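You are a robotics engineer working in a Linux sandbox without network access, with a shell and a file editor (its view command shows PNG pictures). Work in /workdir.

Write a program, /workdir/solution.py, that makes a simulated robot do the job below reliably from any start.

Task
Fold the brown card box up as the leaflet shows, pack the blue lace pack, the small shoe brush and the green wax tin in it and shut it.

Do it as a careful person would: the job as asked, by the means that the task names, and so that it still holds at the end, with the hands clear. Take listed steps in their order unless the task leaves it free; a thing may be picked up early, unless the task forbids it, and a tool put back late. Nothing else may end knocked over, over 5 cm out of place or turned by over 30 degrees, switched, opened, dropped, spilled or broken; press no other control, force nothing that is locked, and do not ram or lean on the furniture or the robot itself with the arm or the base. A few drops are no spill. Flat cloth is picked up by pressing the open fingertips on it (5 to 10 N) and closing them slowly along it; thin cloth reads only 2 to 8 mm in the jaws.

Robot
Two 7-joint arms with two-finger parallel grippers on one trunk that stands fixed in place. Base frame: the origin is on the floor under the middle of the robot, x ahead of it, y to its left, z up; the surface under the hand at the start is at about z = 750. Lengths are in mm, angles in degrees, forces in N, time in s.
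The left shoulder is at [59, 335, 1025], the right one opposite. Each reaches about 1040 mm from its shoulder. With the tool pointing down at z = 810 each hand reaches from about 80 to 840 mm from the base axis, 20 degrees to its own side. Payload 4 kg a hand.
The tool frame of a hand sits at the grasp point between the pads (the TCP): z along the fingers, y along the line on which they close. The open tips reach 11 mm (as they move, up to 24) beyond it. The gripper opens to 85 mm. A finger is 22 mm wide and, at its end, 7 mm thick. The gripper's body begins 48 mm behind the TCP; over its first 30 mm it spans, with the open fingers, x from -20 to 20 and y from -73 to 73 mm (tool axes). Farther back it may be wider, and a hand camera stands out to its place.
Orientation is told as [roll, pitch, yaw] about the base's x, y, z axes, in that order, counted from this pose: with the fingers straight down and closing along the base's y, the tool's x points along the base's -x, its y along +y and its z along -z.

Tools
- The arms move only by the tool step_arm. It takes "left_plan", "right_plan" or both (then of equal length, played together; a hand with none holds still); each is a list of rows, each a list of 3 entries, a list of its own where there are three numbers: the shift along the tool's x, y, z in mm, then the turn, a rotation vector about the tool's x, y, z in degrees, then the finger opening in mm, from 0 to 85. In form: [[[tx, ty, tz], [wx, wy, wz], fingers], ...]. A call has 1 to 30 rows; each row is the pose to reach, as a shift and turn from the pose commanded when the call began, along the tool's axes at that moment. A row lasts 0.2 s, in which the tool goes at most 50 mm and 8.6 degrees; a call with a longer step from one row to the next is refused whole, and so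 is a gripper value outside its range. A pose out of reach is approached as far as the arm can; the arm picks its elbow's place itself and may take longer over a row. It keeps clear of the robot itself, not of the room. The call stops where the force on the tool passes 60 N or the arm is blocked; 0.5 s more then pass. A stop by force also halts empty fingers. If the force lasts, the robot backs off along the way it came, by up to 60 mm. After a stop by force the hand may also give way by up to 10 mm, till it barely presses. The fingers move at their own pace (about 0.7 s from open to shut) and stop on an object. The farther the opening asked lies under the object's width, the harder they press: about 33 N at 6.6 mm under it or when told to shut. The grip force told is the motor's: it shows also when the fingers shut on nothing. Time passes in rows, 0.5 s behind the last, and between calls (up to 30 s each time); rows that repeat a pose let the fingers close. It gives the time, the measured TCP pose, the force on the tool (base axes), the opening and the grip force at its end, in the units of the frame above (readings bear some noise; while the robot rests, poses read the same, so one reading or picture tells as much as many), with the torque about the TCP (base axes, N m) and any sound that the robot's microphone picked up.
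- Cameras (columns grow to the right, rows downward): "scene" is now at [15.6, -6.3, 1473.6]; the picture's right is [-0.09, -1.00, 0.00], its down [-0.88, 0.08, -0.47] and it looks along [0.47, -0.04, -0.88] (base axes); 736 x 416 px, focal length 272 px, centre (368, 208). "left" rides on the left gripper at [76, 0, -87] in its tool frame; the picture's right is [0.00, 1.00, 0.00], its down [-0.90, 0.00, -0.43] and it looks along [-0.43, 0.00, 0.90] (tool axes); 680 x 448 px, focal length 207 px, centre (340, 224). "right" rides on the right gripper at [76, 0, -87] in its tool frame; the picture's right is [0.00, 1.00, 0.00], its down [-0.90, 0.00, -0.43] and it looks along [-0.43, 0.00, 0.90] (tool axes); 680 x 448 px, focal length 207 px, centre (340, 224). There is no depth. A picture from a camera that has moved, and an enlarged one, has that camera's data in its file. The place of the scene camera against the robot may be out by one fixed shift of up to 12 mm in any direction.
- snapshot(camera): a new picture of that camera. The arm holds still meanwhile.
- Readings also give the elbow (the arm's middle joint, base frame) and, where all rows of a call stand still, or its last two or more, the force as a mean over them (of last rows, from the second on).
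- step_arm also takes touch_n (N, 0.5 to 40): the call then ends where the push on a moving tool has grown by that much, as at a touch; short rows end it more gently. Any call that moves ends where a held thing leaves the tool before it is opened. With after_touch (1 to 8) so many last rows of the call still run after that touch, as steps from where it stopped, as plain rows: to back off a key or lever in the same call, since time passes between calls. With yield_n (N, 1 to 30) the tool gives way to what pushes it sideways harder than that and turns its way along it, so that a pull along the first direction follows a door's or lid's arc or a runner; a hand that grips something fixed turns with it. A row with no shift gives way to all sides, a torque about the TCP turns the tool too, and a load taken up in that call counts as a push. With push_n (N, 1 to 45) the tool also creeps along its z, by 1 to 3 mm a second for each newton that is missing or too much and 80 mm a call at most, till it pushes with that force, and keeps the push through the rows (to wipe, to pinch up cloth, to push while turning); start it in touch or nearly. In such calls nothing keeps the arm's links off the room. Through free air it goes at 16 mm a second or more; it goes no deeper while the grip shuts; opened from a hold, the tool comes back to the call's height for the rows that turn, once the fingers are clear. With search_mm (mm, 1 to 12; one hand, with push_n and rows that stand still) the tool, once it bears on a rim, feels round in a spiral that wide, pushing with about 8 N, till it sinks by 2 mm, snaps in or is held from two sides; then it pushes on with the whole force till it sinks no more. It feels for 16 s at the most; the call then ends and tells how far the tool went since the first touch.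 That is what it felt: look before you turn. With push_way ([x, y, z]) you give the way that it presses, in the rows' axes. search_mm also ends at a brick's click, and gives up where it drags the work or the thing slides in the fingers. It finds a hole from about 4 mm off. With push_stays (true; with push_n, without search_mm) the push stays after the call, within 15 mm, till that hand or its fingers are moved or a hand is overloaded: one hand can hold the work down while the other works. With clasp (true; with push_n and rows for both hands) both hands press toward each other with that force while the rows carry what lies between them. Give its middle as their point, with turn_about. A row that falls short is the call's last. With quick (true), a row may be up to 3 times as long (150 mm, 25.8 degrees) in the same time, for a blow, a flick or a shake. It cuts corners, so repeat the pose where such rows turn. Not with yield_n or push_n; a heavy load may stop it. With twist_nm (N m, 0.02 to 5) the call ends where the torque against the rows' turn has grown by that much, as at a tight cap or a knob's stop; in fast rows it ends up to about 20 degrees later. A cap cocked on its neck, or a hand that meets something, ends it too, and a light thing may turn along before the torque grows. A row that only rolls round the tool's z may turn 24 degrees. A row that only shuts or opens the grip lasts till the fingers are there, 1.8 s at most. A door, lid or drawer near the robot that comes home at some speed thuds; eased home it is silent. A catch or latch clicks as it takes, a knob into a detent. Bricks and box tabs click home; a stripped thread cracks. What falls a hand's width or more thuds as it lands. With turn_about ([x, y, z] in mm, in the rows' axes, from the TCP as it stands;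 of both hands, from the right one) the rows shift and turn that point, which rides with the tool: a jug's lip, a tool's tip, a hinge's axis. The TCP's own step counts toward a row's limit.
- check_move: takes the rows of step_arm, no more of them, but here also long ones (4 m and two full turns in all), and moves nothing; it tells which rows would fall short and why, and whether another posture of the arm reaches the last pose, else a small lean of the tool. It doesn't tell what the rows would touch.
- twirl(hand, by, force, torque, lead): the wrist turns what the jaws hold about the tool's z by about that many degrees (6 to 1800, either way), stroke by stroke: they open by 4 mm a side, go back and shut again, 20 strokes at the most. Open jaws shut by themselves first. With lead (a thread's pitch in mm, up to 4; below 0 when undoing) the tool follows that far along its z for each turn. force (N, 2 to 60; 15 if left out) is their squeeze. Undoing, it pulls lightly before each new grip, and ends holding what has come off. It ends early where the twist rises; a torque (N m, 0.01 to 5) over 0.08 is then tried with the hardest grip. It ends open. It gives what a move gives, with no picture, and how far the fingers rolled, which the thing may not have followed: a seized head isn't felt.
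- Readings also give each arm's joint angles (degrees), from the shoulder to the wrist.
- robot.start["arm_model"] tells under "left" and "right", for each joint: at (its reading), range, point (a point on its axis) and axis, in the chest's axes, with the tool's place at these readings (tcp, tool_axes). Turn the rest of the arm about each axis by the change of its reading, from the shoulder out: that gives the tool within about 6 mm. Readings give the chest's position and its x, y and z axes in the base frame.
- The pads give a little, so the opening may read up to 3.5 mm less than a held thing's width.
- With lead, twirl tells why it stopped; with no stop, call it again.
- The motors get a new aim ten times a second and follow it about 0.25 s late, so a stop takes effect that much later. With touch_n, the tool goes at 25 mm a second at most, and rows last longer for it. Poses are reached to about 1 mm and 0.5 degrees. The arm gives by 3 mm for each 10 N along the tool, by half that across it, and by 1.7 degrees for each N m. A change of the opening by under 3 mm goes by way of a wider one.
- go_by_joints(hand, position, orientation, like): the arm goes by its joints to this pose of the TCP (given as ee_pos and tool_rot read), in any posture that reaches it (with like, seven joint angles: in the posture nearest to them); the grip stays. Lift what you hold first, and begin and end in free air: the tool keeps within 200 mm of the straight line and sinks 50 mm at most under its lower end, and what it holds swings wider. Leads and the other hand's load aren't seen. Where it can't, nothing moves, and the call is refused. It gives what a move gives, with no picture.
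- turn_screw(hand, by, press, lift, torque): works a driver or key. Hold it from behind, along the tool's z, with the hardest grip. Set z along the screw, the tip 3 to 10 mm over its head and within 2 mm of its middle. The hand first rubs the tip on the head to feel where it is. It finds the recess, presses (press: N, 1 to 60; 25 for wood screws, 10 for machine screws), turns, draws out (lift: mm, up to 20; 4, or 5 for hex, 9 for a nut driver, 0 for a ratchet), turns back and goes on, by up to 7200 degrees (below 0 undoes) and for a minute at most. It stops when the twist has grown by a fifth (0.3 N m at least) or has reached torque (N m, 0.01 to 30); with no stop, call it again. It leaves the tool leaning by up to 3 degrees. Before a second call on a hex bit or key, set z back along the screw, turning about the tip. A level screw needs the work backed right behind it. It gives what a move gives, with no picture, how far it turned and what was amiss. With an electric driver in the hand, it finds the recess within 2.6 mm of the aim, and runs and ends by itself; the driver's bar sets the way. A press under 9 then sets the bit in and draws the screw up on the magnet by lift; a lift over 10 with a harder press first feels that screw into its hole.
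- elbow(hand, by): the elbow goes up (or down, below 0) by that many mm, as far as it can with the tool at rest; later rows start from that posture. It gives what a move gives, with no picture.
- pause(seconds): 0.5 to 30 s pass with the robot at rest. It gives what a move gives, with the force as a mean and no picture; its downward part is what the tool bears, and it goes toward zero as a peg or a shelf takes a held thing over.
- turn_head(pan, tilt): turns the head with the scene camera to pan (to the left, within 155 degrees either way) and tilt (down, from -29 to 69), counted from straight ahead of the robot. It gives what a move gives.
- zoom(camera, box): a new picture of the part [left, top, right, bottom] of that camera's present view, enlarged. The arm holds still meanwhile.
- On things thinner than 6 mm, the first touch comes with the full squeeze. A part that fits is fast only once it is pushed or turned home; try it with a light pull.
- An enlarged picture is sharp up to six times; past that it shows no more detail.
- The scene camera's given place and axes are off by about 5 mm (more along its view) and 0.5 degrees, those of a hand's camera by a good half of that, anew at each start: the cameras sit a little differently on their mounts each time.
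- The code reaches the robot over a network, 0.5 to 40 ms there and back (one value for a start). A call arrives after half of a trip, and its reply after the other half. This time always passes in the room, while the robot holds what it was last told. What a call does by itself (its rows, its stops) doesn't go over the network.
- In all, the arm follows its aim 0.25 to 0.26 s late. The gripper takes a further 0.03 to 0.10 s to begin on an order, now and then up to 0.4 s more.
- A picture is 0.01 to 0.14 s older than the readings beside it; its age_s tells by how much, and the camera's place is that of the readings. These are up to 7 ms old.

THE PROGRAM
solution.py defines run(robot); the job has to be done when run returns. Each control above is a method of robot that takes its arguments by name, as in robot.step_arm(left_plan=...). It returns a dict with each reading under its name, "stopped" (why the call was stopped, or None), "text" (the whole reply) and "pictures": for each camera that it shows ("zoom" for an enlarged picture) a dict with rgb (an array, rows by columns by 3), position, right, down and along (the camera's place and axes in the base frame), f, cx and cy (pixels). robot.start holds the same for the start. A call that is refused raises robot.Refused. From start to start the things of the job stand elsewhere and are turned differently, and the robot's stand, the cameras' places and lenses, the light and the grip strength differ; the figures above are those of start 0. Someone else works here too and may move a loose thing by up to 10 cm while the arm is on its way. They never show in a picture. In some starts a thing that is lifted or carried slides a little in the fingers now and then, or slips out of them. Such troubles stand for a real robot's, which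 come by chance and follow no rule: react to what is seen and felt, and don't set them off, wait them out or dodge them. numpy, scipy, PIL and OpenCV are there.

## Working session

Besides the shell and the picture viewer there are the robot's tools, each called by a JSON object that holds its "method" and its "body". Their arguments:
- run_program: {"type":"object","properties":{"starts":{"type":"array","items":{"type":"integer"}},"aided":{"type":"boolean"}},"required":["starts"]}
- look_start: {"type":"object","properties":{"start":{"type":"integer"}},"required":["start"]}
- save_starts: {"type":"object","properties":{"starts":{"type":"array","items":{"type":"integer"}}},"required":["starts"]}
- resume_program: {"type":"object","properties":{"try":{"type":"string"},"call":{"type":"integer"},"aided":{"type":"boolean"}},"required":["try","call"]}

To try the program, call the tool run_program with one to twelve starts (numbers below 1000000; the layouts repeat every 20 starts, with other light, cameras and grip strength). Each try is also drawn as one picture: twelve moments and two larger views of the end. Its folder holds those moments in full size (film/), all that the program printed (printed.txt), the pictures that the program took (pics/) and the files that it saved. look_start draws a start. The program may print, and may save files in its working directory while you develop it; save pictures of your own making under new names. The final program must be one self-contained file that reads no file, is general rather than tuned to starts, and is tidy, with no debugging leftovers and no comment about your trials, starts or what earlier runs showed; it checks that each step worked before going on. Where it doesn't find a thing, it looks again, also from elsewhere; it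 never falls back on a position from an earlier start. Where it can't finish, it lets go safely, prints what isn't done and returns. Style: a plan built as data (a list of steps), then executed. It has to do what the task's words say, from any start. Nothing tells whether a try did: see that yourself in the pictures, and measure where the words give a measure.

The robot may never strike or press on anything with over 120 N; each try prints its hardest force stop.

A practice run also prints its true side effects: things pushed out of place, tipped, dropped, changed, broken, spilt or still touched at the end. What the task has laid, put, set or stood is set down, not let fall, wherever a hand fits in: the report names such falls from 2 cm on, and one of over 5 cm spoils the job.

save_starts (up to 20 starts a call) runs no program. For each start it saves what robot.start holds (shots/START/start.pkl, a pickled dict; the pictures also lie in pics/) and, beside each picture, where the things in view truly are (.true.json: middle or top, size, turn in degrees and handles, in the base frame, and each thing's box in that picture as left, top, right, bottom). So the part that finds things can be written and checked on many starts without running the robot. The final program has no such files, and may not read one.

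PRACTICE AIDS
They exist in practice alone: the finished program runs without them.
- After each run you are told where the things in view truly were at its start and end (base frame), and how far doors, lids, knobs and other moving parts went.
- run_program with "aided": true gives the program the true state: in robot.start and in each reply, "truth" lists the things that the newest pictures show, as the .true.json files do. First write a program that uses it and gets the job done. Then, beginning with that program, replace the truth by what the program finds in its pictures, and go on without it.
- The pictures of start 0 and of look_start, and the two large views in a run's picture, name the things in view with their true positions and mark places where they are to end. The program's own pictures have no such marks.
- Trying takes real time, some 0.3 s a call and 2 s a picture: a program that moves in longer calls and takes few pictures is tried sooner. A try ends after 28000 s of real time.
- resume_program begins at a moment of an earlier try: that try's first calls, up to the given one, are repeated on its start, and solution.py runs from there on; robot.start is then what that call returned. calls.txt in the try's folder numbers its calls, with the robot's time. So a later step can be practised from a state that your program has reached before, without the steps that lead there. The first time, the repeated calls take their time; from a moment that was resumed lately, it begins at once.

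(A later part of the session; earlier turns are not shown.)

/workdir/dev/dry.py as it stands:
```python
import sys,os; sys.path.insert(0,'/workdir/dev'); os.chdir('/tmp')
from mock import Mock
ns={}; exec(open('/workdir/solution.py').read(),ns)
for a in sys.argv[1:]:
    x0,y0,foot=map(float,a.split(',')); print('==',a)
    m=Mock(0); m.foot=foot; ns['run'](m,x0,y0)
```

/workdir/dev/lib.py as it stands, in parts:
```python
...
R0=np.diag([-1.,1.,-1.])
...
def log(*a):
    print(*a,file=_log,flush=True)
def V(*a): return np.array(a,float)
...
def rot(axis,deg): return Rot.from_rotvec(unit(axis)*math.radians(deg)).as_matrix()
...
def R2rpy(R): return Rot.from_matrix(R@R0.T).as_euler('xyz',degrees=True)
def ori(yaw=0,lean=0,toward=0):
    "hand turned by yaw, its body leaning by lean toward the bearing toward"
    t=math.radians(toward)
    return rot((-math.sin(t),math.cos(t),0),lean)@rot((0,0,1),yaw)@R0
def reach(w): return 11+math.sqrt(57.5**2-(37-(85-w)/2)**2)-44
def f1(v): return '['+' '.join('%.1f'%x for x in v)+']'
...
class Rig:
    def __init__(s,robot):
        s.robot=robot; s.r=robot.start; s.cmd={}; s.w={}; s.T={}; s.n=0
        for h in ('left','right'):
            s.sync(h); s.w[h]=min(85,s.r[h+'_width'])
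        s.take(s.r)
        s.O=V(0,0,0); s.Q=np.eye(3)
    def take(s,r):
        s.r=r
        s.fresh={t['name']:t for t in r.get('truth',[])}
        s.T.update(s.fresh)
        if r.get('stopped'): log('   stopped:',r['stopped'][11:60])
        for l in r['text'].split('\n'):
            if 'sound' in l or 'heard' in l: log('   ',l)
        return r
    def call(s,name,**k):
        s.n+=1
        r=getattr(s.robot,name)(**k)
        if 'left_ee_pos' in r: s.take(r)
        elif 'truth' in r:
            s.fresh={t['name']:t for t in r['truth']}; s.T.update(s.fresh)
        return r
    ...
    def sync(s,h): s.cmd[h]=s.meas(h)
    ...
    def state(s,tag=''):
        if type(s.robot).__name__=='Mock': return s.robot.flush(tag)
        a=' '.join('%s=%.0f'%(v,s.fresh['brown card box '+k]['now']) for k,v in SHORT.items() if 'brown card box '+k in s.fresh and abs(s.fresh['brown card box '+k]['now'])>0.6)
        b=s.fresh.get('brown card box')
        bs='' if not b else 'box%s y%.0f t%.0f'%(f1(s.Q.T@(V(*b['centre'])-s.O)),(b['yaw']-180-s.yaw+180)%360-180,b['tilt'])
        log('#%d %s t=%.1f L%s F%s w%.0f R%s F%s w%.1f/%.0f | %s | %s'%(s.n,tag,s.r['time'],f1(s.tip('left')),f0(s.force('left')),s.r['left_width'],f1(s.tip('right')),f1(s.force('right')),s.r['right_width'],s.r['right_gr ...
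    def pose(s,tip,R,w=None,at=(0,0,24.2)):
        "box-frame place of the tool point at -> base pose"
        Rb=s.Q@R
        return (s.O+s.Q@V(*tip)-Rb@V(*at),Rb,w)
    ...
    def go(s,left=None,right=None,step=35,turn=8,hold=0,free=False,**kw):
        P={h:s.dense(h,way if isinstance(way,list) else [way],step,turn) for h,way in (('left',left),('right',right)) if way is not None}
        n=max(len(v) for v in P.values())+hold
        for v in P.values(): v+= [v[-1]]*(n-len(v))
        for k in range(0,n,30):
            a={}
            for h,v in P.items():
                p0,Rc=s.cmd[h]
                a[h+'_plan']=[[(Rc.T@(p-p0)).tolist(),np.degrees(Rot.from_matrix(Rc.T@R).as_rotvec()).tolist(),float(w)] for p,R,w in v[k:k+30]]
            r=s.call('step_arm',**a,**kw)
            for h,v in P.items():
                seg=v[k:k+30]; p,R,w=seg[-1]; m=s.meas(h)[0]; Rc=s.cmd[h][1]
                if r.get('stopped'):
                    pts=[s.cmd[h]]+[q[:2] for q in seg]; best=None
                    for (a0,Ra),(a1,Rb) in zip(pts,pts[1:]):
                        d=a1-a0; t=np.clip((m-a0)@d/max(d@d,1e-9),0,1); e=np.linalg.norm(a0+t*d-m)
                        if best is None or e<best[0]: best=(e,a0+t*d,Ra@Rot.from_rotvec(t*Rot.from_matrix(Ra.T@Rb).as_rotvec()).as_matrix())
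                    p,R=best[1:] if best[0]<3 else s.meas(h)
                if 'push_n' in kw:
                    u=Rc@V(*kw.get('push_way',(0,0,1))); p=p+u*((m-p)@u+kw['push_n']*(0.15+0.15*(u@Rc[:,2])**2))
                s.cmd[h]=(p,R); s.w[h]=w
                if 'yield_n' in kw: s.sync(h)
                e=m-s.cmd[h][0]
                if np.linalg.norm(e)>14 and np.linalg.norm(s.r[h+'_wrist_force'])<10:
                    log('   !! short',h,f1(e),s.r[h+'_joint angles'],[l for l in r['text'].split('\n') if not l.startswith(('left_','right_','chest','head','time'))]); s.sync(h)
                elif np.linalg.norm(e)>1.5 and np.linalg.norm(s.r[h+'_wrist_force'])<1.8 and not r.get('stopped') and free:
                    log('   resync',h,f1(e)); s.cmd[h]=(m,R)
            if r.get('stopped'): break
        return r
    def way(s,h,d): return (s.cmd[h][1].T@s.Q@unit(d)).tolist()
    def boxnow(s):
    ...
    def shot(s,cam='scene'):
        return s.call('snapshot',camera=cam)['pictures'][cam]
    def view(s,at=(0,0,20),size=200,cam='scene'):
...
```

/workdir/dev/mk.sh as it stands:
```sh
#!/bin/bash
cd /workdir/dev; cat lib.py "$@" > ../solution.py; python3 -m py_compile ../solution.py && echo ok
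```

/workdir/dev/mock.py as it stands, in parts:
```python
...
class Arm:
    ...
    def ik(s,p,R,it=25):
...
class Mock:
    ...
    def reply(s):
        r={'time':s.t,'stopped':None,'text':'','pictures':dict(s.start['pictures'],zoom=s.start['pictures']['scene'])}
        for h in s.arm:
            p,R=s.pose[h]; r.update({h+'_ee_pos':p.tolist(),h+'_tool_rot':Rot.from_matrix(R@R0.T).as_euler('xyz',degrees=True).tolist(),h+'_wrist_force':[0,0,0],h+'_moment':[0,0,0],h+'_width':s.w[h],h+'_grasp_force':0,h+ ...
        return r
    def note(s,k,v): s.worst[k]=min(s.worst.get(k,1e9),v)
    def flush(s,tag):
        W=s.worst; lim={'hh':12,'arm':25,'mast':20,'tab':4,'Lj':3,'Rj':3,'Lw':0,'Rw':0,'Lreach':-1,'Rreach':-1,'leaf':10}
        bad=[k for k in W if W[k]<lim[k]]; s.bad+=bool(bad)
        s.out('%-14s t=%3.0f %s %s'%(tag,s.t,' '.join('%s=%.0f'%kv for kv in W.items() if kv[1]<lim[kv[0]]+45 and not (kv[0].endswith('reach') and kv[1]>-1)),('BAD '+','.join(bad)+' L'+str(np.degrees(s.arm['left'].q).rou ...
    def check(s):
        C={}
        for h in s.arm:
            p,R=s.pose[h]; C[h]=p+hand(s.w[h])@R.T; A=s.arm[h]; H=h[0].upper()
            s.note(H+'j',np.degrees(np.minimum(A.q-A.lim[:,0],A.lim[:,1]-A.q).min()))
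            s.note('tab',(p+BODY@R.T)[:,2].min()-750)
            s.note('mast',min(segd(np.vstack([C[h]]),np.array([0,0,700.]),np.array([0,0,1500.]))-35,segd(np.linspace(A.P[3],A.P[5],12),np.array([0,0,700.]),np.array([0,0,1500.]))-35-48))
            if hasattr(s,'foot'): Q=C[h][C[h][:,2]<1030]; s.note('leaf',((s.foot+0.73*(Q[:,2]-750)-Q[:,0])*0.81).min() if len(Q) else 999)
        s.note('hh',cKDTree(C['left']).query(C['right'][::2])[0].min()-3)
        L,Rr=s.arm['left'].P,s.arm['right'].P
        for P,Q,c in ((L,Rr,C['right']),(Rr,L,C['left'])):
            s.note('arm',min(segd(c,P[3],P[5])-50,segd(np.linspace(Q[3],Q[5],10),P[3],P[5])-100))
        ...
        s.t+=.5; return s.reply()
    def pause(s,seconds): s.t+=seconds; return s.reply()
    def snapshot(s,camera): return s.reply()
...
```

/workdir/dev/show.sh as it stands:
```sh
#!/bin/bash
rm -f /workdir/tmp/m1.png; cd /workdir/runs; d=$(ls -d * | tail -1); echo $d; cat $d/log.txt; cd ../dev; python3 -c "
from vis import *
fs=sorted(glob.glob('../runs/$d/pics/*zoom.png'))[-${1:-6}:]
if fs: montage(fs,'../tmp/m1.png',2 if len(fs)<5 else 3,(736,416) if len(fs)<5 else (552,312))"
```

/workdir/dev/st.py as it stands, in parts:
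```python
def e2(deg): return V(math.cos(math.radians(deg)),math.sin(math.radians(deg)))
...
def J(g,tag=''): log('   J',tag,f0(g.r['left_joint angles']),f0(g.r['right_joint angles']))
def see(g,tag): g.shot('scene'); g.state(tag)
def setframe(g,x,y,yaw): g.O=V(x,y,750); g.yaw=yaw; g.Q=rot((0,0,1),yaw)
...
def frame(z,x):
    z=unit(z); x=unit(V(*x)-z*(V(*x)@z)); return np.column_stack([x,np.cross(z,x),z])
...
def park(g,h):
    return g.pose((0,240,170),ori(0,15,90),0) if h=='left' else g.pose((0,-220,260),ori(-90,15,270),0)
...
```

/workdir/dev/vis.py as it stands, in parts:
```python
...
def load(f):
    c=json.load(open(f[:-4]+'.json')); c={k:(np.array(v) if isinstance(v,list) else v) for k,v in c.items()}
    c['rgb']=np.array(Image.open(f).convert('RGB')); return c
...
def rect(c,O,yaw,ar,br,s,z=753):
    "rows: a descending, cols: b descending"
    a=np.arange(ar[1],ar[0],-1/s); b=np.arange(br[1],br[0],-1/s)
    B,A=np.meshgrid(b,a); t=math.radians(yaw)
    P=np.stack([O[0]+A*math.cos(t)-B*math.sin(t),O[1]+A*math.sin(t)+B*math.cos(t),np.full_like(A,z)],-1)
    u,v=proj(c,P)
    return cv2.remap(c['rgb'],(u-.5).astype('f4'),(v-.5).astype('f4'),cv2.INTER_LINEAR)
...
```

```bash
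/workdir/dev/show.sh
```

```text
020_start0
#3 free t=43.0 L[-0.7 239.1 169.6] F[0 -1 0] w0 R[0.8 80.5 12.9] F[0.4 0.3 -0.3] w65.9/0 | SF=47 SN=46 | box[0.0 2.0 2.0] y0 t0
#7 press t=46.9 L[-0.9 239.2 169.8] F[0 0 -1] w0 R[-0.1 -35.7 8.4] F[-3.7 -1.1 19.0] w0.3/24 | SF=47 SN=46 | box[0.0 2.0 1.0] y0 t0
#10 over t=52.4 L[72.6 40.3 29.9] F[3 -1 1] w0 R[-0.3 -35.1 8.5] F[-3.0 0.2 19.4] w0.3/23 | SF=130 SN=46 | box[0.0 2.0 1.0] y0 t0
#12 held t=62.9 L[72.0 40.4 30.0] F[3 -0 -0] w0 R[-0.2 -35.1 8.5] F[-3.7 -0.3 20.1] w0.3/23 | SF=130 SN=46 | box[0.0 2.0 1.0] y0 t0
#14 rest t=68.1 L[0.0 240.8 170.5] F[0 -0 1] w0 R[-0.2 -35.1 8.5] F[-2.0 -0.2 19.2] w0.3/23 | SF=77 SN=46 | box[0.0 2.0 1.0] y0 t0
#17 over t=73.8 L[-69.1 38.5 27.8] F[-4 -0 0] w0 R[2.6 -35.4 8.5] F[-0.7 1.1 19.0] w0.3/23 | SF=76 SN=130 | box[3.0 2.0 1.0] y-1 t0
#19 held t=78.3 L[-68.7 38.5 27.7] F[-3 -0 0] w0 R[2.6 -35.4 8.5] F[1.0 1.5 18.4] w0.3/23 | SF=76 SN=130 | box[4.0 2.0 1.0] y-1 t0
#21 rest t=83.5 L[0.6 241.3 170.6] F[0 -0 -0] w0 R[2.5 -35.4 8.5] F[0.3 -0.3 19.3] w0.3/23 | SF=76 SN=74 | box[4.0 2.0 1.0] y-1 t0
   resync left [0.6 1.9 -0.5]
#24 ear t=89.5 L[-65.9 37.7 29.6] F[0 -1 1] w0 R[2.5 -35.5 8.5] F[0.0 0.5 18.8] w0.3/24 | SF=76 SN=68 EfN=161 | box[4.0 2.0 1.0] y-1 t0
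#26 rest t=91.7 L[-85.9 111.7 102.8] F[-0 -1 -1] w0 R[2.5 -35.5 8.5] F[0.7 0.4 18.6] w0.3/23 | SF=76 SN=68 EfN=82 | box[4.0 2.0 1.0] y-1 t0
#30 ear t=99.3 L[64.6 37.5 28.9] F[-0 -0 1] w0 R[2.5 -35.5 8.5] F[0.2 0.6 19.1] w0.3/23 | SF=72 SN=68 EfF=154 EfN=82 | box[4.0 2.0 1.0] y-1 t0
#33 rest t=106.0 L[79.8 112.1 102.1] F[-0 -0 -1] w0 R[2.5 -35.5 8.5] F[1.1 0.2 17.7] w0.3/23 | SF=72 SN=68 EfF=89 EfN=82 | box[3.0 2.0 1.0] y-1 t0
#37 swap t=109.3 L[-0.9 238.2 171.5] F[0 -0 1] w0 R[1.0 -150.7 129.8] F[0.7 -0.2 0.3] w0.3/26 | SF=72 SN=68 | box[3.0 2.0 1.0] y-1 t0
#41 press t=114.3 L[0.7 20.8 3.1] F[-1 1 8] w0 R[0.8 -150.7 129.9] F[0.5 0.8 -0.4] w0.3/26 | SF=72 SN=68 EfF=89 EfN=82 | box[3.0 1.0 1.0] y-1 t0
#44 ear t=120.3 L[1.0 20.6 3.1] F[-1 1 7] w0 R[-68.8 -43.0 27.7] F[1.0 -0.1 0.1] w0.3/26 | SF=72 SN=68 EbN=158 EfF=89 EfN=82 | box[3.0 1.0 1.0] y-1 t0
#47 rest t=125.0 L[1.1 20.6 3.1] F[-1 1 8] w0 R[-89.6 -110.2 99.4] F[0.7 -0.2 -0.3] w0.3/26 | SF=72 SN=68 EbN=88 EfF=89 EfN=82 | box[3.0 1.0 1.0] y-1 t0
#51 ear t=131.8 L[1.1 20.6 3.1] F[-1 2 7] w0 R[65.0 -42.8 27.0] F[0.2 -0.9 0.2] w0.3/27 | SF=72 SN=68 EbF=152 EbN=88 EfF=89 EfN=82 | box[3.0 1.0 1.0] y-1 t0
#54 rest t=142.4 L[1.2 20.5 3.1] F[-1 2 8] w0 R[83.5 -110.0 101.0] F[-0.5 -0.3 -0.1] w0.3/26 | SF=71 SN=68 EbF=89 EbN=88 EfF=89 EfN=82 | box[3.0 1.0 1.0] y-1 t0
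#56 done t=145.3 L[0.5 239.3 170.8] F[0 -0 0] w0 R[1.1 -220.8 259.3] F[0.3 -0.4 -0.5] w0.3/26 | EbF=89 EbN=88 EfF=89 EfN=82 | box[3.0 1.0 1.0] y-1 t0
```

View /workdir/tmp/m1.png

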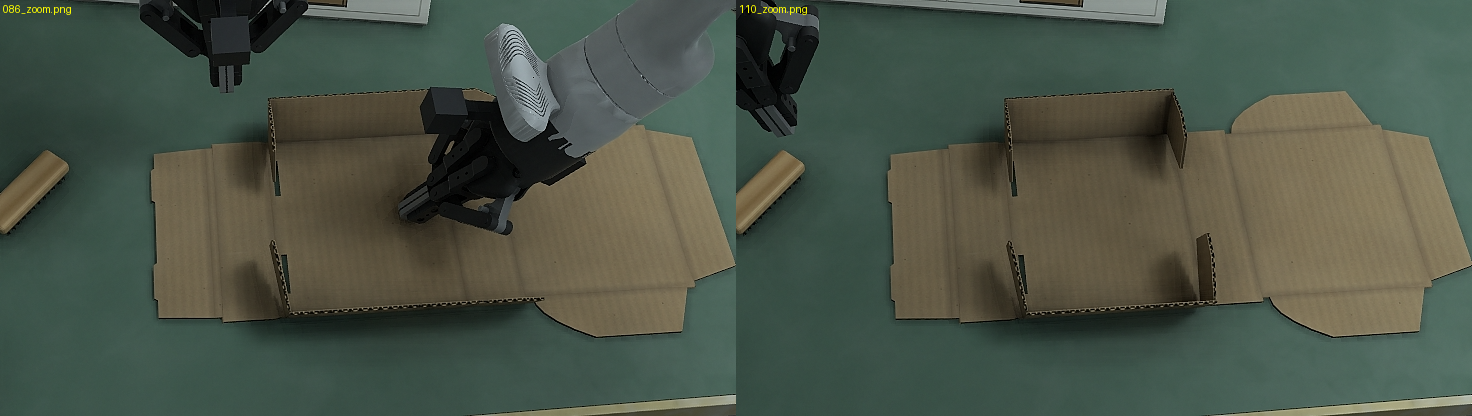

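```bash
cd /workdir/dev
cat >> st.py <<'E'
def side_grip(g,s,phi,w,up=0,lift=0,pitch=0,b=-15,r=15):
    e=e2(phi); er=V(s*e[0],0,e[1]); k=e2(25); u=er*k[0]+V(0,-k[1],0)
    R=frame(-u,(0,1,0)); M=rot((1,0,0),pitch); piv=V(0,-306,0)
    return g.pose(piv+M@(V(s*86.5,b,1.5)+r*er+up*u-piv)+V(0,0,lift),M@R,w)
def front_tip(g,phi,a,lean=40,m=16,out=0,up=0,lift=0):
    e=e2(phi); P=V(76.5,1.5)+1.5*V(e[1],-e[0])+105*e-m*e2(max(phi,90-lean))
    return g.pose((a,P[0]+out,P[1]+up+lift),ori(0,lean,90),0,(0,-6.5,24.2))
def roll_pose(g,sig,a=0,r=33,w=None,extra=0,dz=0):
    lean=np.interp(sig,[0,60,135,180],[35,27,22,0])
    d=lambda x:V(-e2(x)[1],e2(x)[0])
    P=V(76.5,49.5)+7*d(sig/2)+r*d(sig)+1.5*e2(sig)
    R=ori(0,lean,90)
    back=6.5*np.clip((90+lean-sig-20)/40,0,1)
    if w is None: w=min(42,(78+extra-P[0])/e2(lean)[0]-back)
    return g.pose((a,P[0],P[1]+dz),R,w,(0,-w/2-back,reach(w)))
E
cat > e2.py <<'E'
def run(robot,x0=433,y0=-149):
    g=Rig(robot); g.shot('scene'); setframe(g,x0,y0,-1)
    if type(robot).__name__=='Mock':
        g.go(right=park(g,'right'),left=park(g,'left')); g.state('pre')
    else: g.w['right']=0; g.w['left']=0
    s=-1
    g.go(right=[side_grip(g,s,73,34,up=70),side_grip(g,s,73,34)],left=front_tip(g,0,-50,out=40,up=110),free=True,hold=1)
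    g.go(right=[side_grip(g,s,73,w) for w in (24,14,0)],hold=2); see(g,'grip')
    g.go(right=side_grip(g,s,77,0,pitch=4.2,lift=2),left=[front_tip(g,0,-50,out=25,up=60),front_tip(g,0,-50,out=18,lift=23)],step=15); see(g,'lift')
    g.go(left=front_tip(g,0,-50,lift=23)); see(g,'under'); g.view((0,60,20),350)
    for chunk in ((4,8,12,16,20,25,30),(38,46,54,62,70,78)):
        f=lambda p:max(0,1-p/20)
        g.go(left=[front_tip(g,p,-50,lift=23*f(p)) for p in chunk],right=[side_grip(g,s,88-11*f(p),0,pitch=4.2*f(p),lift=2*f(p)-3*(1-f(p))) for p in chunk]); see(g,'fw%d'%chunk[-1])
    g.view((0,60,20),350)
    g.go(left=[roll_pose(g,0,-30,w=20)]+[roll_pose(g,x,-20) for x in (10,20,30)]); see(g,'r30'); g.view((0,60,20),300)
    g.go(left=[roll_pose(g,x,-10) for x in (40,50,60,70,80,90)]); see(g,'r90'); g.view((0,60,20),300)
    g.go(left=[roll_pose(g,x,-5) for x in (100,110,120,135)]); see(g,'r135'); g.view((0,60,20),300)
    g.go(left=[roll_pose(g,x) for x in (145,155,165,175)]); see(g,'r175')
    g.go(left=[roll_pose(g,180,w=0)],hold=3); see(g,'pinch'); g.view((0,60,20),300)
    for k,v in g.fresh.items():
        if 'pivot' in v: log(k,f1(g.Q.T@(V(*v['pivot'])-g.O)))
E
./mk.sh st.py e2.py; python3 dry.py  433,-149,650; tail -1 ../runs/020_start0/calls.txt
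```

```text
ok
== 433,-149,650
pre            t=  3 Lj=13 Rj=38 
grip           t=  7 Rreach=-48 Lj=2 Rj=6 BAD Rreach,Lj L[-32, 48, -60, 126, 4, 15, 164] R[-42, 80, -91, 139, 97, 60, -9]
lift           t=  9 Rreach=-34 Lj=12 tab=49 Rj=6 BAD Rreach L[-22, 59, -49, 126, 14, 1, 160] R[-49, 68, -84, 139, 92, 40, -4]
under          t= 10 Lj=18 tab=49 Rj=6 
fw30           t= 12 Rreach=-22 Lj=18 Rj=1 BAD Rreach,Rj L[-18, 55, -51, 125, 17, 3, 150] R[-42, 76, -85, 137, 89, 52, -7]
fw78           t= 13 Lj=21 Rj=8 
r30            t= 15 Lj=32 Rj=8 hh=54 
r90            t= 16 Lj=40 Rj=8 hh=50 
r135           t= 18 Lj=45 Rj=8 hh=55 
r175           t= 19 Rj=8 hh=11 BAD hh L[33, 50, -23, 84, 21, 49, 118] R[-42, 75, -85, 137, 89, 51, -7]
pinch          t= 20 Rj=8 hh=2 BAD hh L[35, 51, -22, 81, 22, 52, 117] R[-42, 75, -85, 137, 89, 51, -7]
92 145.3 s zoom
```

```bash
cd /workdir/dev; sed -i 's/s=-1$/s=1/; s/,-50/,50/g; s/,-30,w/,30,w/; s/x,-20)/x,20)/; s/x,-10)/x,10)/; s/x,-5)/x,5)/' e2.py; ./mk.sh st.py e2.py; python3 dry.py  433,-149,650 400,-100,550
```

```text
ok
== 433,-149,650
pre            t=  3 Lj=13 Rj=38 
grip           t=  7 Lj=3 Rj=45 
lift           t=  9 Lj=11 tab=49 
under          t= 10 Lj=17 tab=49 
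fw30           t= 12 Lj=18 Rj=44 
fw78           t= 13 Lj=24 Rj=44 
r30            t= 15 Lj=36 Rj=44 hh=51 
r90            t= 16 Lj=43 Rj=44 hh=49 
r135           t= 18 Lj=46 Rj=44 hh=54 
r175           t= 19 Rj=44 hh=35 
pinch          t= 20 Rj=44 hh=27 
== 400,-100,550
pre            t=  3 Lj=12 Rj=38 
grip           t=  7 Lj=3 leaf=23 Rj=42 BAD Lj L[-38, 53, -61, 114, 11, 29, 165] R[-11, 55, -33, 90, -2, 51, 75]
lift           t=  9 Lj=11 tab=49 leaf=33 
under          t= 10 Lj=17 tab=49 leaf=42 
fw30           t= 12 Lj=18 leaf=44 Rj=38 
fw78           t= 13 Lj=25 leaf=49 Rj=38 
r30            t= 15 Lj=32 leaf=49 Rj=38 hh=51 
r90            t= 16 Lj=33 leaf=49 Rj=38 hh=49 
r135           t= 18 Lj=35 leaf=49 Rj=38 hh=54 
r175           t= 19 Lj=38 leaf=49 Rj=38 hh=35 
pinch          t= 20 leaf=49 Rj=38 hh=27 
```

{"method": "resume_program", "body": {"try": "020_start0", "call": 92, "aided": true}}

```text
start 0: the program ran to its end; ended at 164 s after 29 calls; force stops 0; side effects: none; picture: runs/021_start0/film.png
truly, at the start (base frame, mm): brown card box middle [478.0, -141.0, 751.0], turned 169.0 degrees; blue lace pack middle [572.0, 273.0, 759.0], turned 110.0 degrees; brown card box inside top [478.0, -143.0, 753.0], turned 169.0 degrees; small shoe brush middle [479.0, 139.0, 760.0], turned -42.0 degrees; green wax tin middle [315.0, 201.0, 760.0], turned 30.0 degrees; brown card box back wall middle [460.0, -240.0, 751.0], turned to -0.0 degrees (shut 90.0, open 0.0); brown card box left side middle [587.0, -162.0, 751.0], turned to 0.0 degrees (shut 90.0, open 0.0); brown card box left back ear middle [568.0, -260.0, 751.0], turned to 0.0 degrees (shut 90.0, open 0.0); brown card box front wall middle [497.0, -42.0, 751.0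], turned to -0.0 degrees (shut 90.0, open 0.0); brown card box right side middle [370.0, -120.0, 751.0], turned to 0.0 degrees (shut 90.0, open 0.0); brown card box left front ear middle [606.0, -61.0, 751.0], turned to -0.0 degrees (shut 90.0, open 0.0); brown card box lid middle [442.0, -334.0, 751.0], turned to 0.0 degrees (shut 90.0, open 0.0); brown card box right back ear middle [351.0, -219.0, 751.0], turned to 0.0 degrees (shut 90.0, open 0.0); brown card box left lid wing middle [540.0, -355.0, 751.0], turned to 0.0 degrees (shut 90.0, open 0.0); brown card box wall top middle [502.0, -15.0, 751.0], turned to -0.0 degrees (shut 90.0, open 0.0); brown card box inner wall middle [507.0, 11.0, 751.0], turned to 0.0 degrees (shut 90.0, open 0.0)
truly, at the end (base frame, mm): brown card box middle [431.0, -131.0, 751.0], turned 180.0 degrees; blue lace pack middle [572.0, 273.0, 759.0], turned 110.0 degrees; brown card box inside top [431.0, -133.0, 753.0], turned 180.0 degrees; small shoe brush middle [479.0, 139.0, 760.0], turned -42.0 degrees; green wax tin middle [315.0, 201.0, 760.0], turned 30.0 degrees; brown card box left back ear middle [510.0, -206.0, 787.0], turned to 86.5 degrees (shut 90.0, open 0.0); brown card box left side middle [532.0, -132.0, 771.0], turned to 52.5 degrees (shut 90.0, open 0.0); brown card box front wall middle [432.0, -30.0, 752.0], turned to 0.1 degrees (shut 90.0, open 0.0); brown card box left front ear middle [509.0, -58.0, 788.0], turned to 89.2 degrees (shut 90.0, open 0.0); brown card box right front ear middle [363.0, -53.0, 785.0], turned to 81.3 degrees (shut 90.0, open 0.0); brown card box wall top middle [432.0, -3.0, 752.0], turned to -0.0 degrees (shut 90.0, open 0.0); brown card box inner wall middle [432.0,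 24.0, 752.0], turned to -0.0 degrees (shut 90.0, open 0.0); brown card box right side middle [336.0, -130.0, 774.0], turned to 68.2 degrees (shut 90.0, open 0.0); brown card box back wall middle [430.0, -232.0, 752.0], turned to 0.0 degrees (shut 90.0, open 0.0); brown card box right back ear middle [360.0, -205.0, 784.0], turned to 87.7 degrees (shut 90.0, open 0.0); brown card box left lid wing middle [530.0, -331.0, 752.0], turned to 1.4 degrees (shut 90.0, open 0.0)
truly, parts that move: brown card box back wall turns from 90 (shut) to 0 (open) degrees: -0 at the start, -0.2 to 0.2 on the way, 0 at the end; brown card box left side turns from 90 (shut) to 0 (open) degrees: 0 at the start, 0 to 129.8 on the way, 52.5 at the end; brown card box left back ear turns from 90 (shut) to 0 (open) degrees: 0 at the start, 0 to 151.9 on the way, 86.5 at the end; brown card box front wall turns from 90 (shut) to 0 (open) degrees: -0 at the start, -0 to 0.6 on the way, 0.1 at the end; brown card box right side turns from 90 (shut) to 0 (open) degrees: 0 at the start, 0 to 130.1 on the way, 68.2 at the end; brown card box left front ear turns from 90 (shut) to 0 (open) degrees: -0 at the start, -0.1 to 153.8 on the way, 89.2 at the end; brown card box lid turns from 90 (shut) to 0 (open) degrees: 0 at the start, -0.2 to 0.1 on the way, -0 at the end; brown card box right back ear turns from 90 (shut) to 0 (open) degrees: 0 at the start, 0 to 158.1 on the way, 87.7 at the end
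```

```bash
/workdir/dev/show.sh
```

```text
021_start0
   stopped: row 4 (left hand): the arm was blocked (upper arm
#4 grip t=150.3 L[29.5 224.5 120.2] F[-1 -1 0] w0 R[89.3 -14.8 18.9] F[-0.0 0.6 2.1] w0.3/27 | SF=31 SN=68 EbF=86 EbN=88 EfF=89 WF=1 | box[-13.3 17.8 1.0] y1 t0
   stopped: row 2 (left hand): the arm was blocked; the comma
#6 lift t=152.0 L[33.0 219.6 119.8] F[-0 -0 0] w0 R[88.4 -14.4 25.9] F[-0.1 -0.2 1.4] w0.3/27 | SF=47 SN=68 EbF=86 EbN=88 EfF=89 WF=1 | box[-7.3 17.9 1.0] y1 t0
   stopped: row 3 (left hand): the arm was blocked; the comma
#8 under t=153.8 L[35.8 204.4 96.5] F[-1 0 0] w0 R[88.5 -14.6 25.7] F[0.5 0.5 0.8] w0.3/27 | SF=49 EbF=86 EbN=88 EfF=89 EfN=81 WF=1 | box[-6.3 17.9 1.0] y1 t0
   stopped: row 2 (left hand): the arm was blocked; the comma
#12 fw30 t=154.8 L[39.0 199.9 77.7] F[-0 0 0] w0 R[87.3 -13.9 31.3] F[-0.4 0.6 -0.2] w0.3/27 | SF=52 EbF=86 EbN=88 EfF=89 EfN=81 WF=1 | box[-6.3 17.9 2.0] y1 t0
   stopped: row 2 (left hand): the arm was blocked (upper arm
#14 fw78 t=155.7 L[40.7 182.9 72.6] F[-1 0 1] w0 R[85.6 -12.5 20.2] F[0.5 0.3 0.4] w0.3/26 | SF=52 EbF=86 EbN=88 EfF=89 EfN=81 WF=1 | box[-2.3 18.0 1.0] y1 t0
#17 r30 t=157.5 L[22.4 73.5 79.3] F[0 0 0] w15 R[85.9 -12.5 20.6] F[0.5 0.0 -0.6] w0.3/26 | SF=52 SN=68 EbF=86 EbN=88 EfF=89 EfN=81 WF=1 | box[-2.3 18.0 1.0] y1 t0
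#20 r90 t=159.8 L[12.5 58.4 45.9] F[-0 -0 -0] w42 R[85.9 -12.5 20.6] F[-0.8 0.1 0.3] w0.3/27 | SF=52 SN=68 EbF=86 EbN=88 EfF=89 EfN=81 WF=1 | box[-2.3 18.0 1.0] y1 t0
#23 r135 t=161.1 L[7.7 62.8 23.9] F[0 1 -1] w36 R[85.9 -12.6 20.6] F[0.1 0.2 -0.2] w0.3/26 | SF=52 SN=68 EbF=86 EbN=88 EfF=89 EfN=81 WF=1 | box[-2.3 18.0 1.0] y1 t0
#26 r175 t=162.6 L[2.5 73.3 17.8] F[-0 -0 1] w13 R[85.9 -12.6 20.6] F[-0.4 -0.4 0.6] w0.3/26 | SF=52 SN=68 EbF=86 EbN=88 EfF=89 EfN=81 WF=1 | box[-2.3 18.0 1.0] y1 t0
#28 pinch t=163.9 L[1.6 69.7 17.3] F[-0 -1 0] w0 R[85.9 -12.4 20.6] F[0.3 0.6 -0.9] w0.3/27 | SF=52 SN=68 EbF=86 EbN=88 EfF=89 EfN=81 WF=1 | box[-2.3 18.0 1.0] y1 t0
brown card box left back ear [100.0 -54.3 21.0]
brown card box left side [83.7 19.5 1.0]
brown card box front wall [-3.7 95.0 1.0]
brown card box left front ear [98.4 92.7 21.0]
brown card box right front ear [-98.6 90.3 24.0]
brown card box wall top [-3.5 143.0 2.0]
brown card box inner wall [-3.6 149.0 2.0]
brown card box right side [-89.3 17.4 1.0]
brown card box back wall [-2.0 -59.0 1.0]
brown card box right back ear [-97.0 -55.7 24.0]
brown card box left lid wing [82.1 -177.6 2.0]
```

View /workdir/tmp/m1.png

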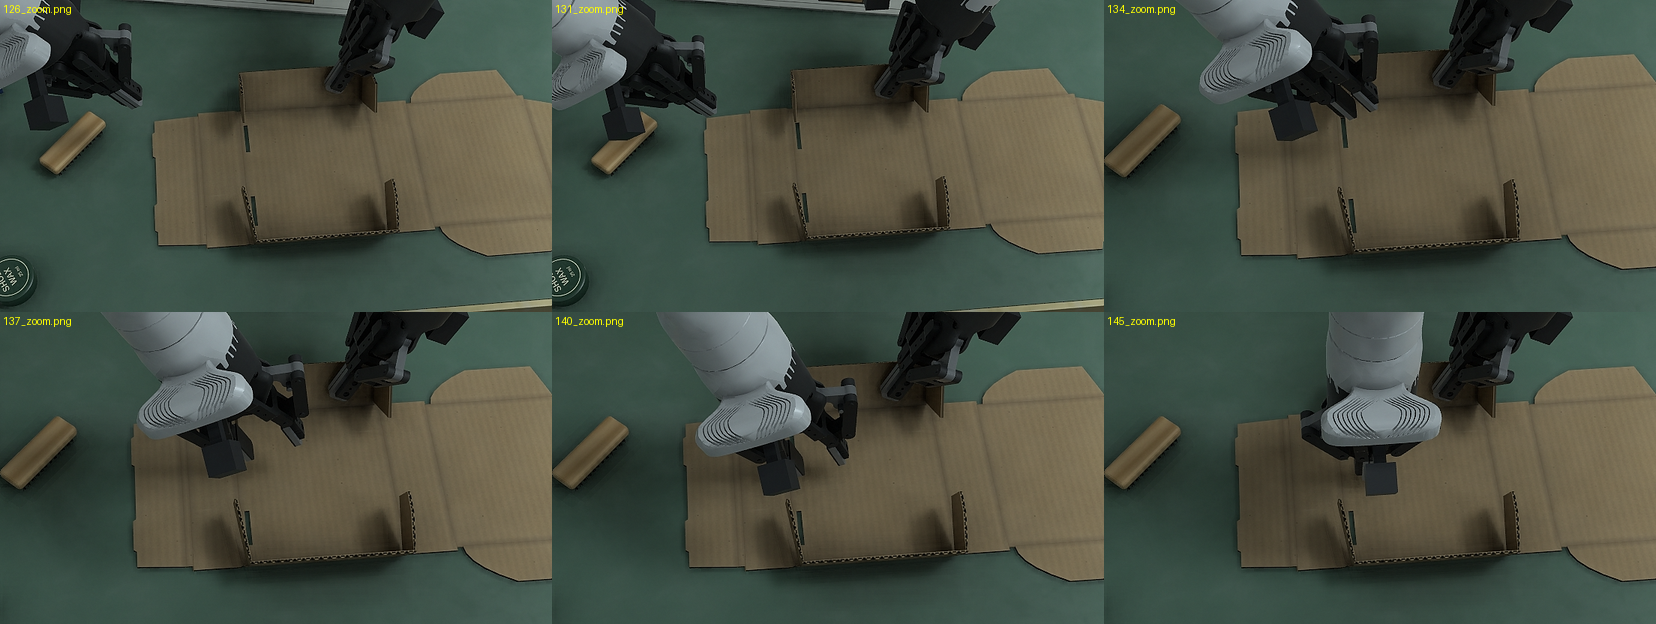

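```bash
cd /workdir; grep -rn "blocked" runs/021_start0/*.txt | head -3 | cut -c1-400; python3 - <<'E'
import pickle,numpy as np
for n in range(20):
    s=pickle.load(open('shots/%d/start.pkl'%n,'rb'))
    print(n,np.round(s['left_joint angles']).astype(int).tolist(),np.round(s['left_elbow']).astype(int).tolist(),np.round(s['right_joint angles']).astype(int).tolist(),np.round(s['right_elbow']).astype(int).tolist())
E
cd dev; python3 -c "
from vis import *
import pickle
out=[]
for n in range(20):
    c=load(glob.glob('../shots/%d/pics/*scene.png'%n)[0])
    im=rect(c,(0,0),0,(120,1000),(-800,700),0.25,750).copy()
    for y in (450,500,550): cv2.line(im,(int((700-y)/4),0),(int((700-y)/4),20),(255,0,0),1)
    cv2.putText(im,str(n),(340,210),0,.5,(255,255,0),1)
    out.append(im)
Image.fromarray(np.vstack([np.hstack(out[i:i+4]) for i in range(0,20,4)])).save('../tmp/m1.png')"
```

```text
runs/021_start0/log.txt:1:   stopped: row 4 (left hand): the arm was blocked (upper arm
runs/021_start0/log.txt:3:   stopped: row 2 (left hand): the arm was blocked; the comma
runs/021_start0/log.txt:5:   stopped: row 3 (left hand): the arm was blocked; the comma
0 [-10, 19, -24, 94, 8, 69, 164] [195, 358, 1425] [-13, 32, -50, 81, 25, 78, 142] [272, -386, 1384]
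1 [-16, 22, -40, 84, 14, 79, 155] [209, 381, 1414] [-2, 33, -41, 78, 22, 76, 142] [285, -348, 1380]
2 [22, 24, 40, 88, -16, 73, -160] [224, 271, 1410] [10, 32, -26, 70, 14, 81, 145] [280, -295, 1382]
3 [1, 12, -25, 90, 5, 79, 153] [146, 337, 1438] [2, 22, -38, 82, 14, 81, 139] [213, -328, 1414]
4 [-10, 14, -40, 88, 9, 81, 149] [158, 355, 1432] [13, 21, -26, 74, 9, 86, 142] [205, -303, 1418]
5 [-20, 27, -47, 91, 21, 71, 149] [236, 401, 1402] [-8, 32, -45, 81, 23, 76, 142] [276, -371, 1385]
6 [-24, 21, -48, 80, 15, 86, 157] [189, 397, 1423] [-6, 31, -43, 79, 21, 78, 143] [273, -363, 1385]
7 [-20, 23, -47, 80, 17, 84, 153] [205, 391, 1415] [0, 32, -40, 72, 20, 82, 142] [283, -334, 1383]
8 [-16, 18, -32, 86, 10, 79, 163] [179, 369, 1427] [-8, 32, -46, 79, 23, 79, 142] [274, -370, 1384]
9 [-5, 18, -21, 82, 6, 82, 164] [186, 343, 1425] [-30, 22, -72, 88, 21, 85, 138] [188, -415, 1416]
10 [-51, 26, -79, 87, 25, 88, 152] [162, 475, 1407] [44, 21, -3, 83, 1, 76, 133] [171, -234, 1419]
11 [23, 24, 39, 85, -15, 77, -162] [224, 268, 1408] [11, 21, -28, 79, 10, 82, 142] [206, -308, 1417]
12 [45, 13, 54, 90, -11, 82, -170] [138, 264, 1433] [12, 21, -26, 76, 9, 86, 142] [204, -303, 1421]
13 [-11, 20, -28, 93, 10, 69, 161] [202, 362, 1422] [-26, 30, -60, 88, 27, 77, 143] [243, -430, 1390]
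14 [31, 27, 52, 82, -21, 82, -158] [231, 236, 1397] [15, 23, -25, 78, 10, 81, 140] [217, -291, 1413]
15 [-7, 18, -25, 81, 8, 83, 162] [187, 353, 1428] [7, 21, -32, 80, 11, 82, 141] [206, -318, 1422]
16 [-24, 23, -50, 84, 17, 81, 154] [201, 402, 1416] [9, 34, -28, 73, 16, 76, 143] [293, -298, 1378]
17 [-4, 20, -24, 85, 8, 76, 160] [203, 347, 1420] [-10, 31, -47, 79, 23, 79, 143] [269, -372, 1388]
18 [49, 15, 60, 91, -13, 81, -168] [143, 251, 1431] [-1, 32, -40, 73, 20, 81, 142] [286, -339, 1384]
19 [6, 8, 26, 90, -4, 83, -159] [120, 330, 1442] [44, 23, -3, 88, 1, 69, 133] [180, -218, 1414]
```

View /workdir/tmp/m1.png

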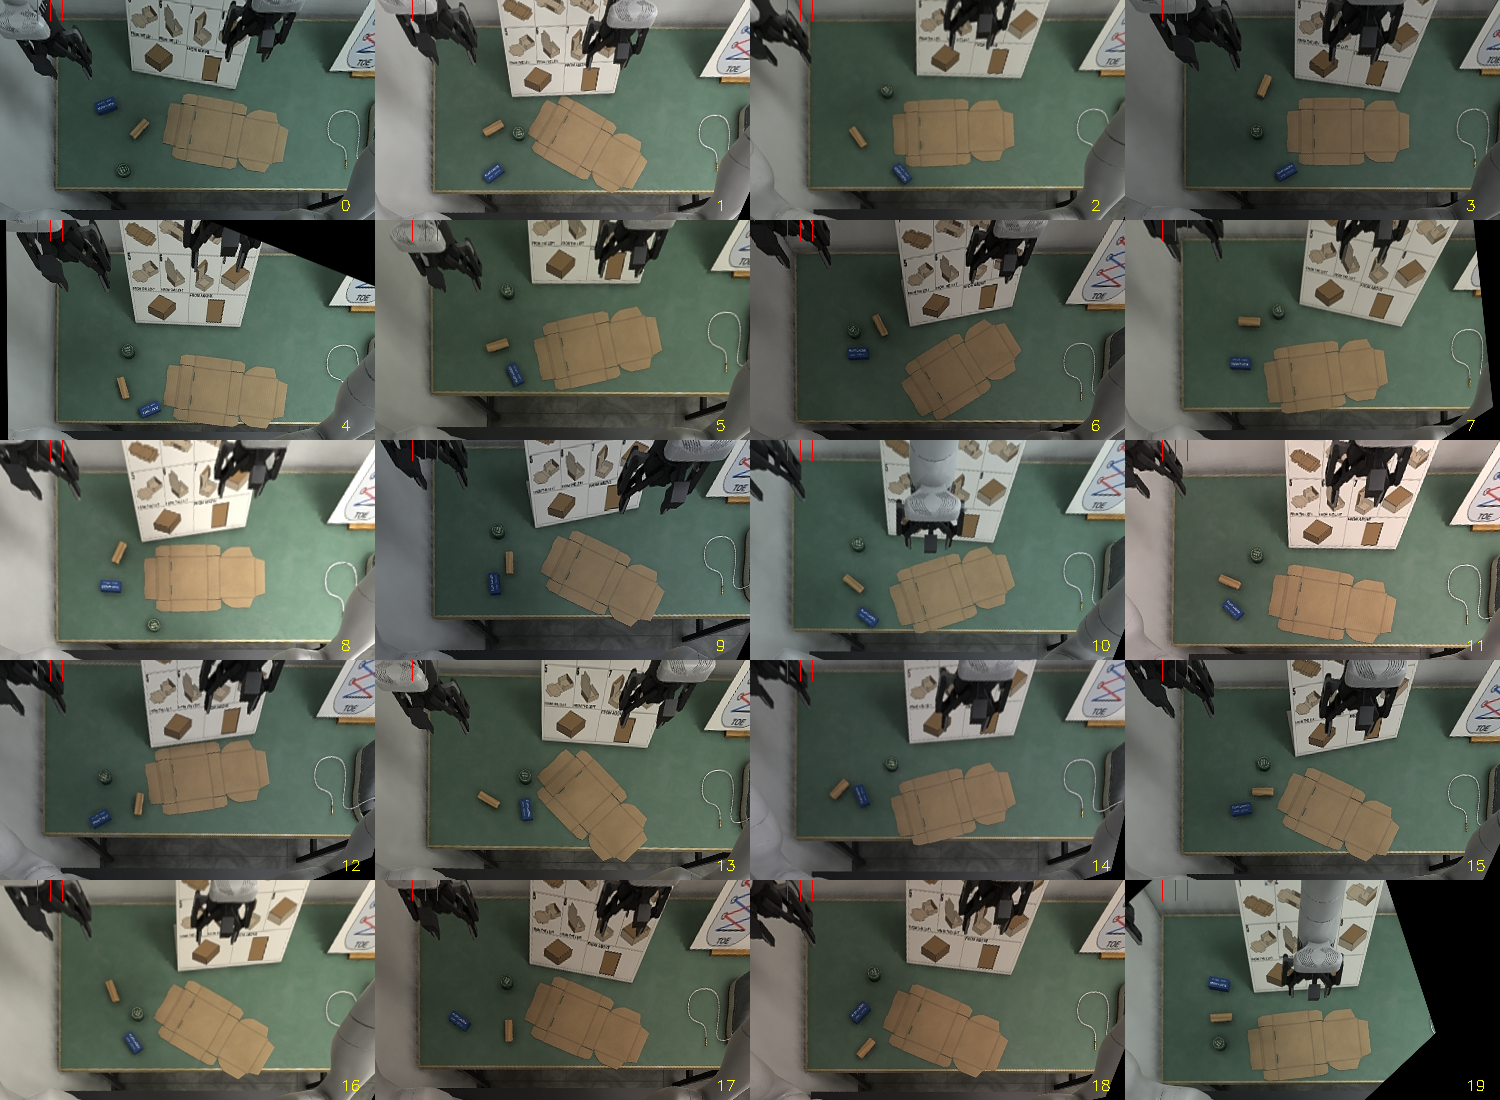

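```bash
cd /workdir/dev; python3 - <<'E'
s=open('mock.py').read()
s=s.replace("'leaf':10}","'leaf':10,'wall':0}")
s=s.replace("        s.note('hh',","        s.note('wall',min(480-C['left'][:,1].max(),480-55-s.arm['left'].P[3:6,1].max()))\n        s.note('hh',")
s=s.replace("    def pause(","""    def go_by_joints(s,hand,position,orientation,like):
        A=s.arm[hand]; A.q=np.radians(like); p=np.array(position); R=Rot.from_euler('xyz',orientation,degrees=True).as_matrix()@R0
        A.ik(p,R,100); s.cmd[hand]=s.pose[hand]=(p,R); s.t+=3; s.check(); return s.reply()
    def pause(""")
open('mock.py','w').write(s)
s=open('lib.py').read()
s=s.replace("r['stopped'][11:60])","r['stopped'][:200])")
s=s.replace("            if r.get('stopped'): break\n","            if r.get('stopped') and 'touch_n' not in kw: raise RuntimeError('stopped')\n            if r.get('stopped'): break\n")
s=s.replace("s.sync(h)\n                elif","raise RuntimeError('short')\n                elif")
s=s.replace("    def way(","""    def home(s,h,pose,like):
        s.call('go_by_joints',hand=h,position=pose[0].tolist(),orientation=R2rpy(pose[1]).tolist(),like=list(like)); s.cmd[h]=pose[:2]
    def way(""")
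open('lib.py','w').write(s)
s=open('st.py').read()
s=s.replace("ori(0,lean,90),0,(0,-6.5,24.2))","ori(180,lean,90),0,(0,6.5,24.2))").replace("R=ori(0,lean,90)\n","R=ori(180,lean,90)\n").replace("(0,-w/2-back,reach(w))","(0,w/2+back,reach(w))")
open('st.py','w').write(s)
s=open('e2.py').read()
s=s.replace("    s=1\n","    s=1; g.home('left',g.pose((0,240,170),ori(180,15,90)),[20,30,0,100,0,45,-20]); J(g)\n    g.go(right=side_grip(g,s,73,34,up=90))\n")
open('e2.py','w').write(s)
E
./mk.sh st.py e2.py; python3 dry.py  433,-149,650 400,-100,550
```

```text
ok
== 433,-149,650
pre            t=  3 Lj=13 Rj=38 
grip           t= 11 Lj=37 Rj=43 wall=34 
lift           t= 13 Lj=37 wall=26 
under          t= 14 Lj=37 wall=39 
fw30           t= 15 Lj=37 Rj=44 wall=40 
fw78           t= 17 Lj=39 Rj=44 
r30            t= 18 Lj=41 Rj=44 hh=51 
r90            t= 20 Lj=43 Rj=44 hh=49 
r135           t= 21 Lj=45 Rj=44 hh=54 
r175           t= 23 Rj=44 hh=13 
pinch          t= 24 Rj=44 hh=4 BAD hh L[56, 49, 16, 82, -15, 51, -35] R[-19, 50, -35, 101, 2, 34, 83]
== 400,-100,550
pre            t=  3 Lj=12 Rj=38 
grip           t= 11 Lj=30 leaf=23 Rj=42 wall=18 
lift           t= 13 Lj=29 leaf=33 wall=-2 BAD wall L[-16, 51, -28, 116, -51, 24, 47] R[-17, 53, -38, 95, -3, 46, 79]
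under          t= 14 Lj=30 leaf=42 wall=8 
fw30           t= 15 Lj=30 leaf=44 Rj=38 wall=9 
fw78           t= 17 Lj=30 leaf=49 Rj=38 wall=37 
r30            t= 18 Lj=32 leaf=49 Rj=38 hh=51 
r90            t= 20 Lj=32 leaf=49 Rj=38 hh=49 
r135           t= 21 Lj=34 leaf=49 Rj=38 hh=54 
r175           t= 23 Lj=37 leaf=49 Rj=38 hh=13 
pinch          t= 24 leaf=49 Rj=38 hh=4 BAD hh L[59, 44, 19, 95, -19, 44, -29] R[-13, 48, -35, 107, 1, 27, 77]
```

```bash
cd /workdir/dev; sed -i 's/pitch=0,b=-15,r=15/pitch=0,b=-35,r=15/; s/def roll_pose(g,sig,a=0,/def roll_pose(g,sig,a=-8,/' st.py; sed -i 's/x,5)/x,0)/' e2.py;  ./mk.sh st.py e2.py; python3 dry.py  433,-149,650 | tail -3
```

```text
ok
r135           t= 21 Lj=45 Rj=44 
r175           t= 23 Lj=47 Rj=44 hh=29 
pinch          t= 24 Rj=44 hh=19 
```

{"method": "resume_program", "body": {"try": "020_start0", "call": 92, "aided": true}}

```text
start 0: the program ran to its end; ended at 175 s after 31 calls; force stops 0; side effects: kit box front is still touched; kit box inner is still touched; kit box left side is still touched; picture: runs/022_start0/film.png
truly, at the start (base frame, mm): brown card box middle [478.0, -141.0, 751.0], turned 169.0 degrees; blue lace pack middle [572.0, 273.0, 759.0], turned 110.0 degrees; brown card box inside top [478.0, -143.0, 753.0], turned 169.0 degrees; small shoe brush middle [479.0, 139.0, 760.0], turned -42.0 degrees; green wax tin middle [315.0, 201.0, 760.0], turned 30.0 degrees; brown card box back wall middle [460.0, -240.0, 751.0], turned to -0.0 degrees (shut 90.0, open 0.0); brown card box left side middle [587.0, -162.0, 751.0], turned to 0.0 degrees (shut 90.0, open 0.0); brown card box left back ear middle [568.0, -260.0, 751.0], turned to 0.0 degrees (shut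 90.0, open 0.0); brown card box front wall middle [497.0, -42.0, 751.0], turned to -0.0 degrees (shut 90.0, open 0.0); brown card box right side middle [370.0, -120.0, 751.0], turned to 0.0 degrees (shut 90.0, open 0.0); brown card box left front ear middle [606.0, -61.0, 751.0], turned to -0.0 degrees (shut 90.0, open 0.0); brown card box lid middle [442.0, -334.0, 751.0], turned to 0.0 degrees (shut 90.0, open 0.0); brown card box right back ear middle [351.0, -219.0, 751.0], turned to 0.0 degrees (shut 90.0, open 0.0); brown card box left lid wing middle [540.0, -355.0, 751.0], turned to 0.0 degrees (shut 90.0, open 0.0); brown card box wall top middle [502.0, -15.0, 751.0], turned to -0.0 degrees (shut 90.0, open 0.0); brown card box inner wall middle [507.0, 11.0, 751.0], turned to 0.0 degrees (shut 90.0, open 0.0)
truly, at the end (base frame, mm): brown card box middle [433.0, -150.0, 751.0], turned 180.0 degrees; blue lace pack middle [572.0, 273.0, 759.0], turned 110.0 degrees; brown card box inside top [433.0, -152.0, 753.0], turned 180.0 degrees; small shoe brush middle [479.0, 139.0, 760.0], turned -42.0 degrees; green wax tin middle [315.0, 201.0, 760.0], turned 30.0 degrees; brown card box wall top middle [433.0, -78.0, 800.0], turned to 73.8 degrees (shut 90.0, open 0.0); brown card box inner wall middle [433.0, -104.0, 796.0], turned to 29.1 degrees (shut 90.0, open 0.0); brown card box left back ear middle [493.0, -224.0, 776.0], turned to 89.1 degrees (shut 90.0, open 0.0); brown card box front wall middle [433.0, -74.0, 776.0], turned to 90.5 degrees (shut 90.0, open 0.0); brown card box left side middle [520.0, -151.0, 776.0], turned to 88.0 degrees (shut 90.0, open 0.0); brown card box left front ear middle [491.0, -79.0, 777.0], turned to 92.5 degrees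 (shut 90.0, open 0.0); brown card box right front ear middle [373.0, -90.0, 775.0], turned to 116.1 degrees (shut 90.0, open 0.0); brown card box back wall middle [432.0, -251.0, 751.0], turned to 0.1 degrees (shut 90.0, open 0.0); brown card box right side middle [347.0, -150.0, 776.0], turned to 91.8 degrees (shut 90.0, open 0.0); brown card box right back ear middle [374.0, -225.0, 775.0], turned to 87.5 degrees (shut 90.0, open 0.0); brown card box left lid wing middle [533.0, -350.0, 752.0], turned to 0.5 degrees (shut 90.0, open 0.0)
truly, parts that move: brown card box back wall turns from 90 (shut) to 0 (open) degrees: -0 at the start, -0.1 to 1.3 on the way, 0.1 at the end; brown card box left side turns from 90 (shut) to 0 (open) degrees: 0 at the start, 0 to 88.3 on the way, 88 at the end; brown card box left back ear turns from 90 (shut) to 0 (open) degrees: 0 at the start, 0 to 89.3 on the way, 89.1 at the end; brown card box front wall turns from 90 (shut) to 0 (open) degrees: -0 at the start, -0 to 90.9 on the way, 90.5 at the end; brown card box right side turns from 90 (shut) to 0 (open) degrees: 0 at the start, 0 to 91.8 on the way, 91.8 at the end; brown card box left front ear turns from 90 (shut) to 0 (open) degrees: -0 at the start, -0 to 99.5 on the way, 92.5 at the end; brown card box lid turns from 90 (shut) to 0 (open) degrees: 0 at the start, -0.1 to 1 on the way, -0.1 at the end; brown card box right back ear turns from 90 (shut) to 0 (open) degrees: 0 at the start, 0 to 87.8 on the way, 87.5 at the end
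```

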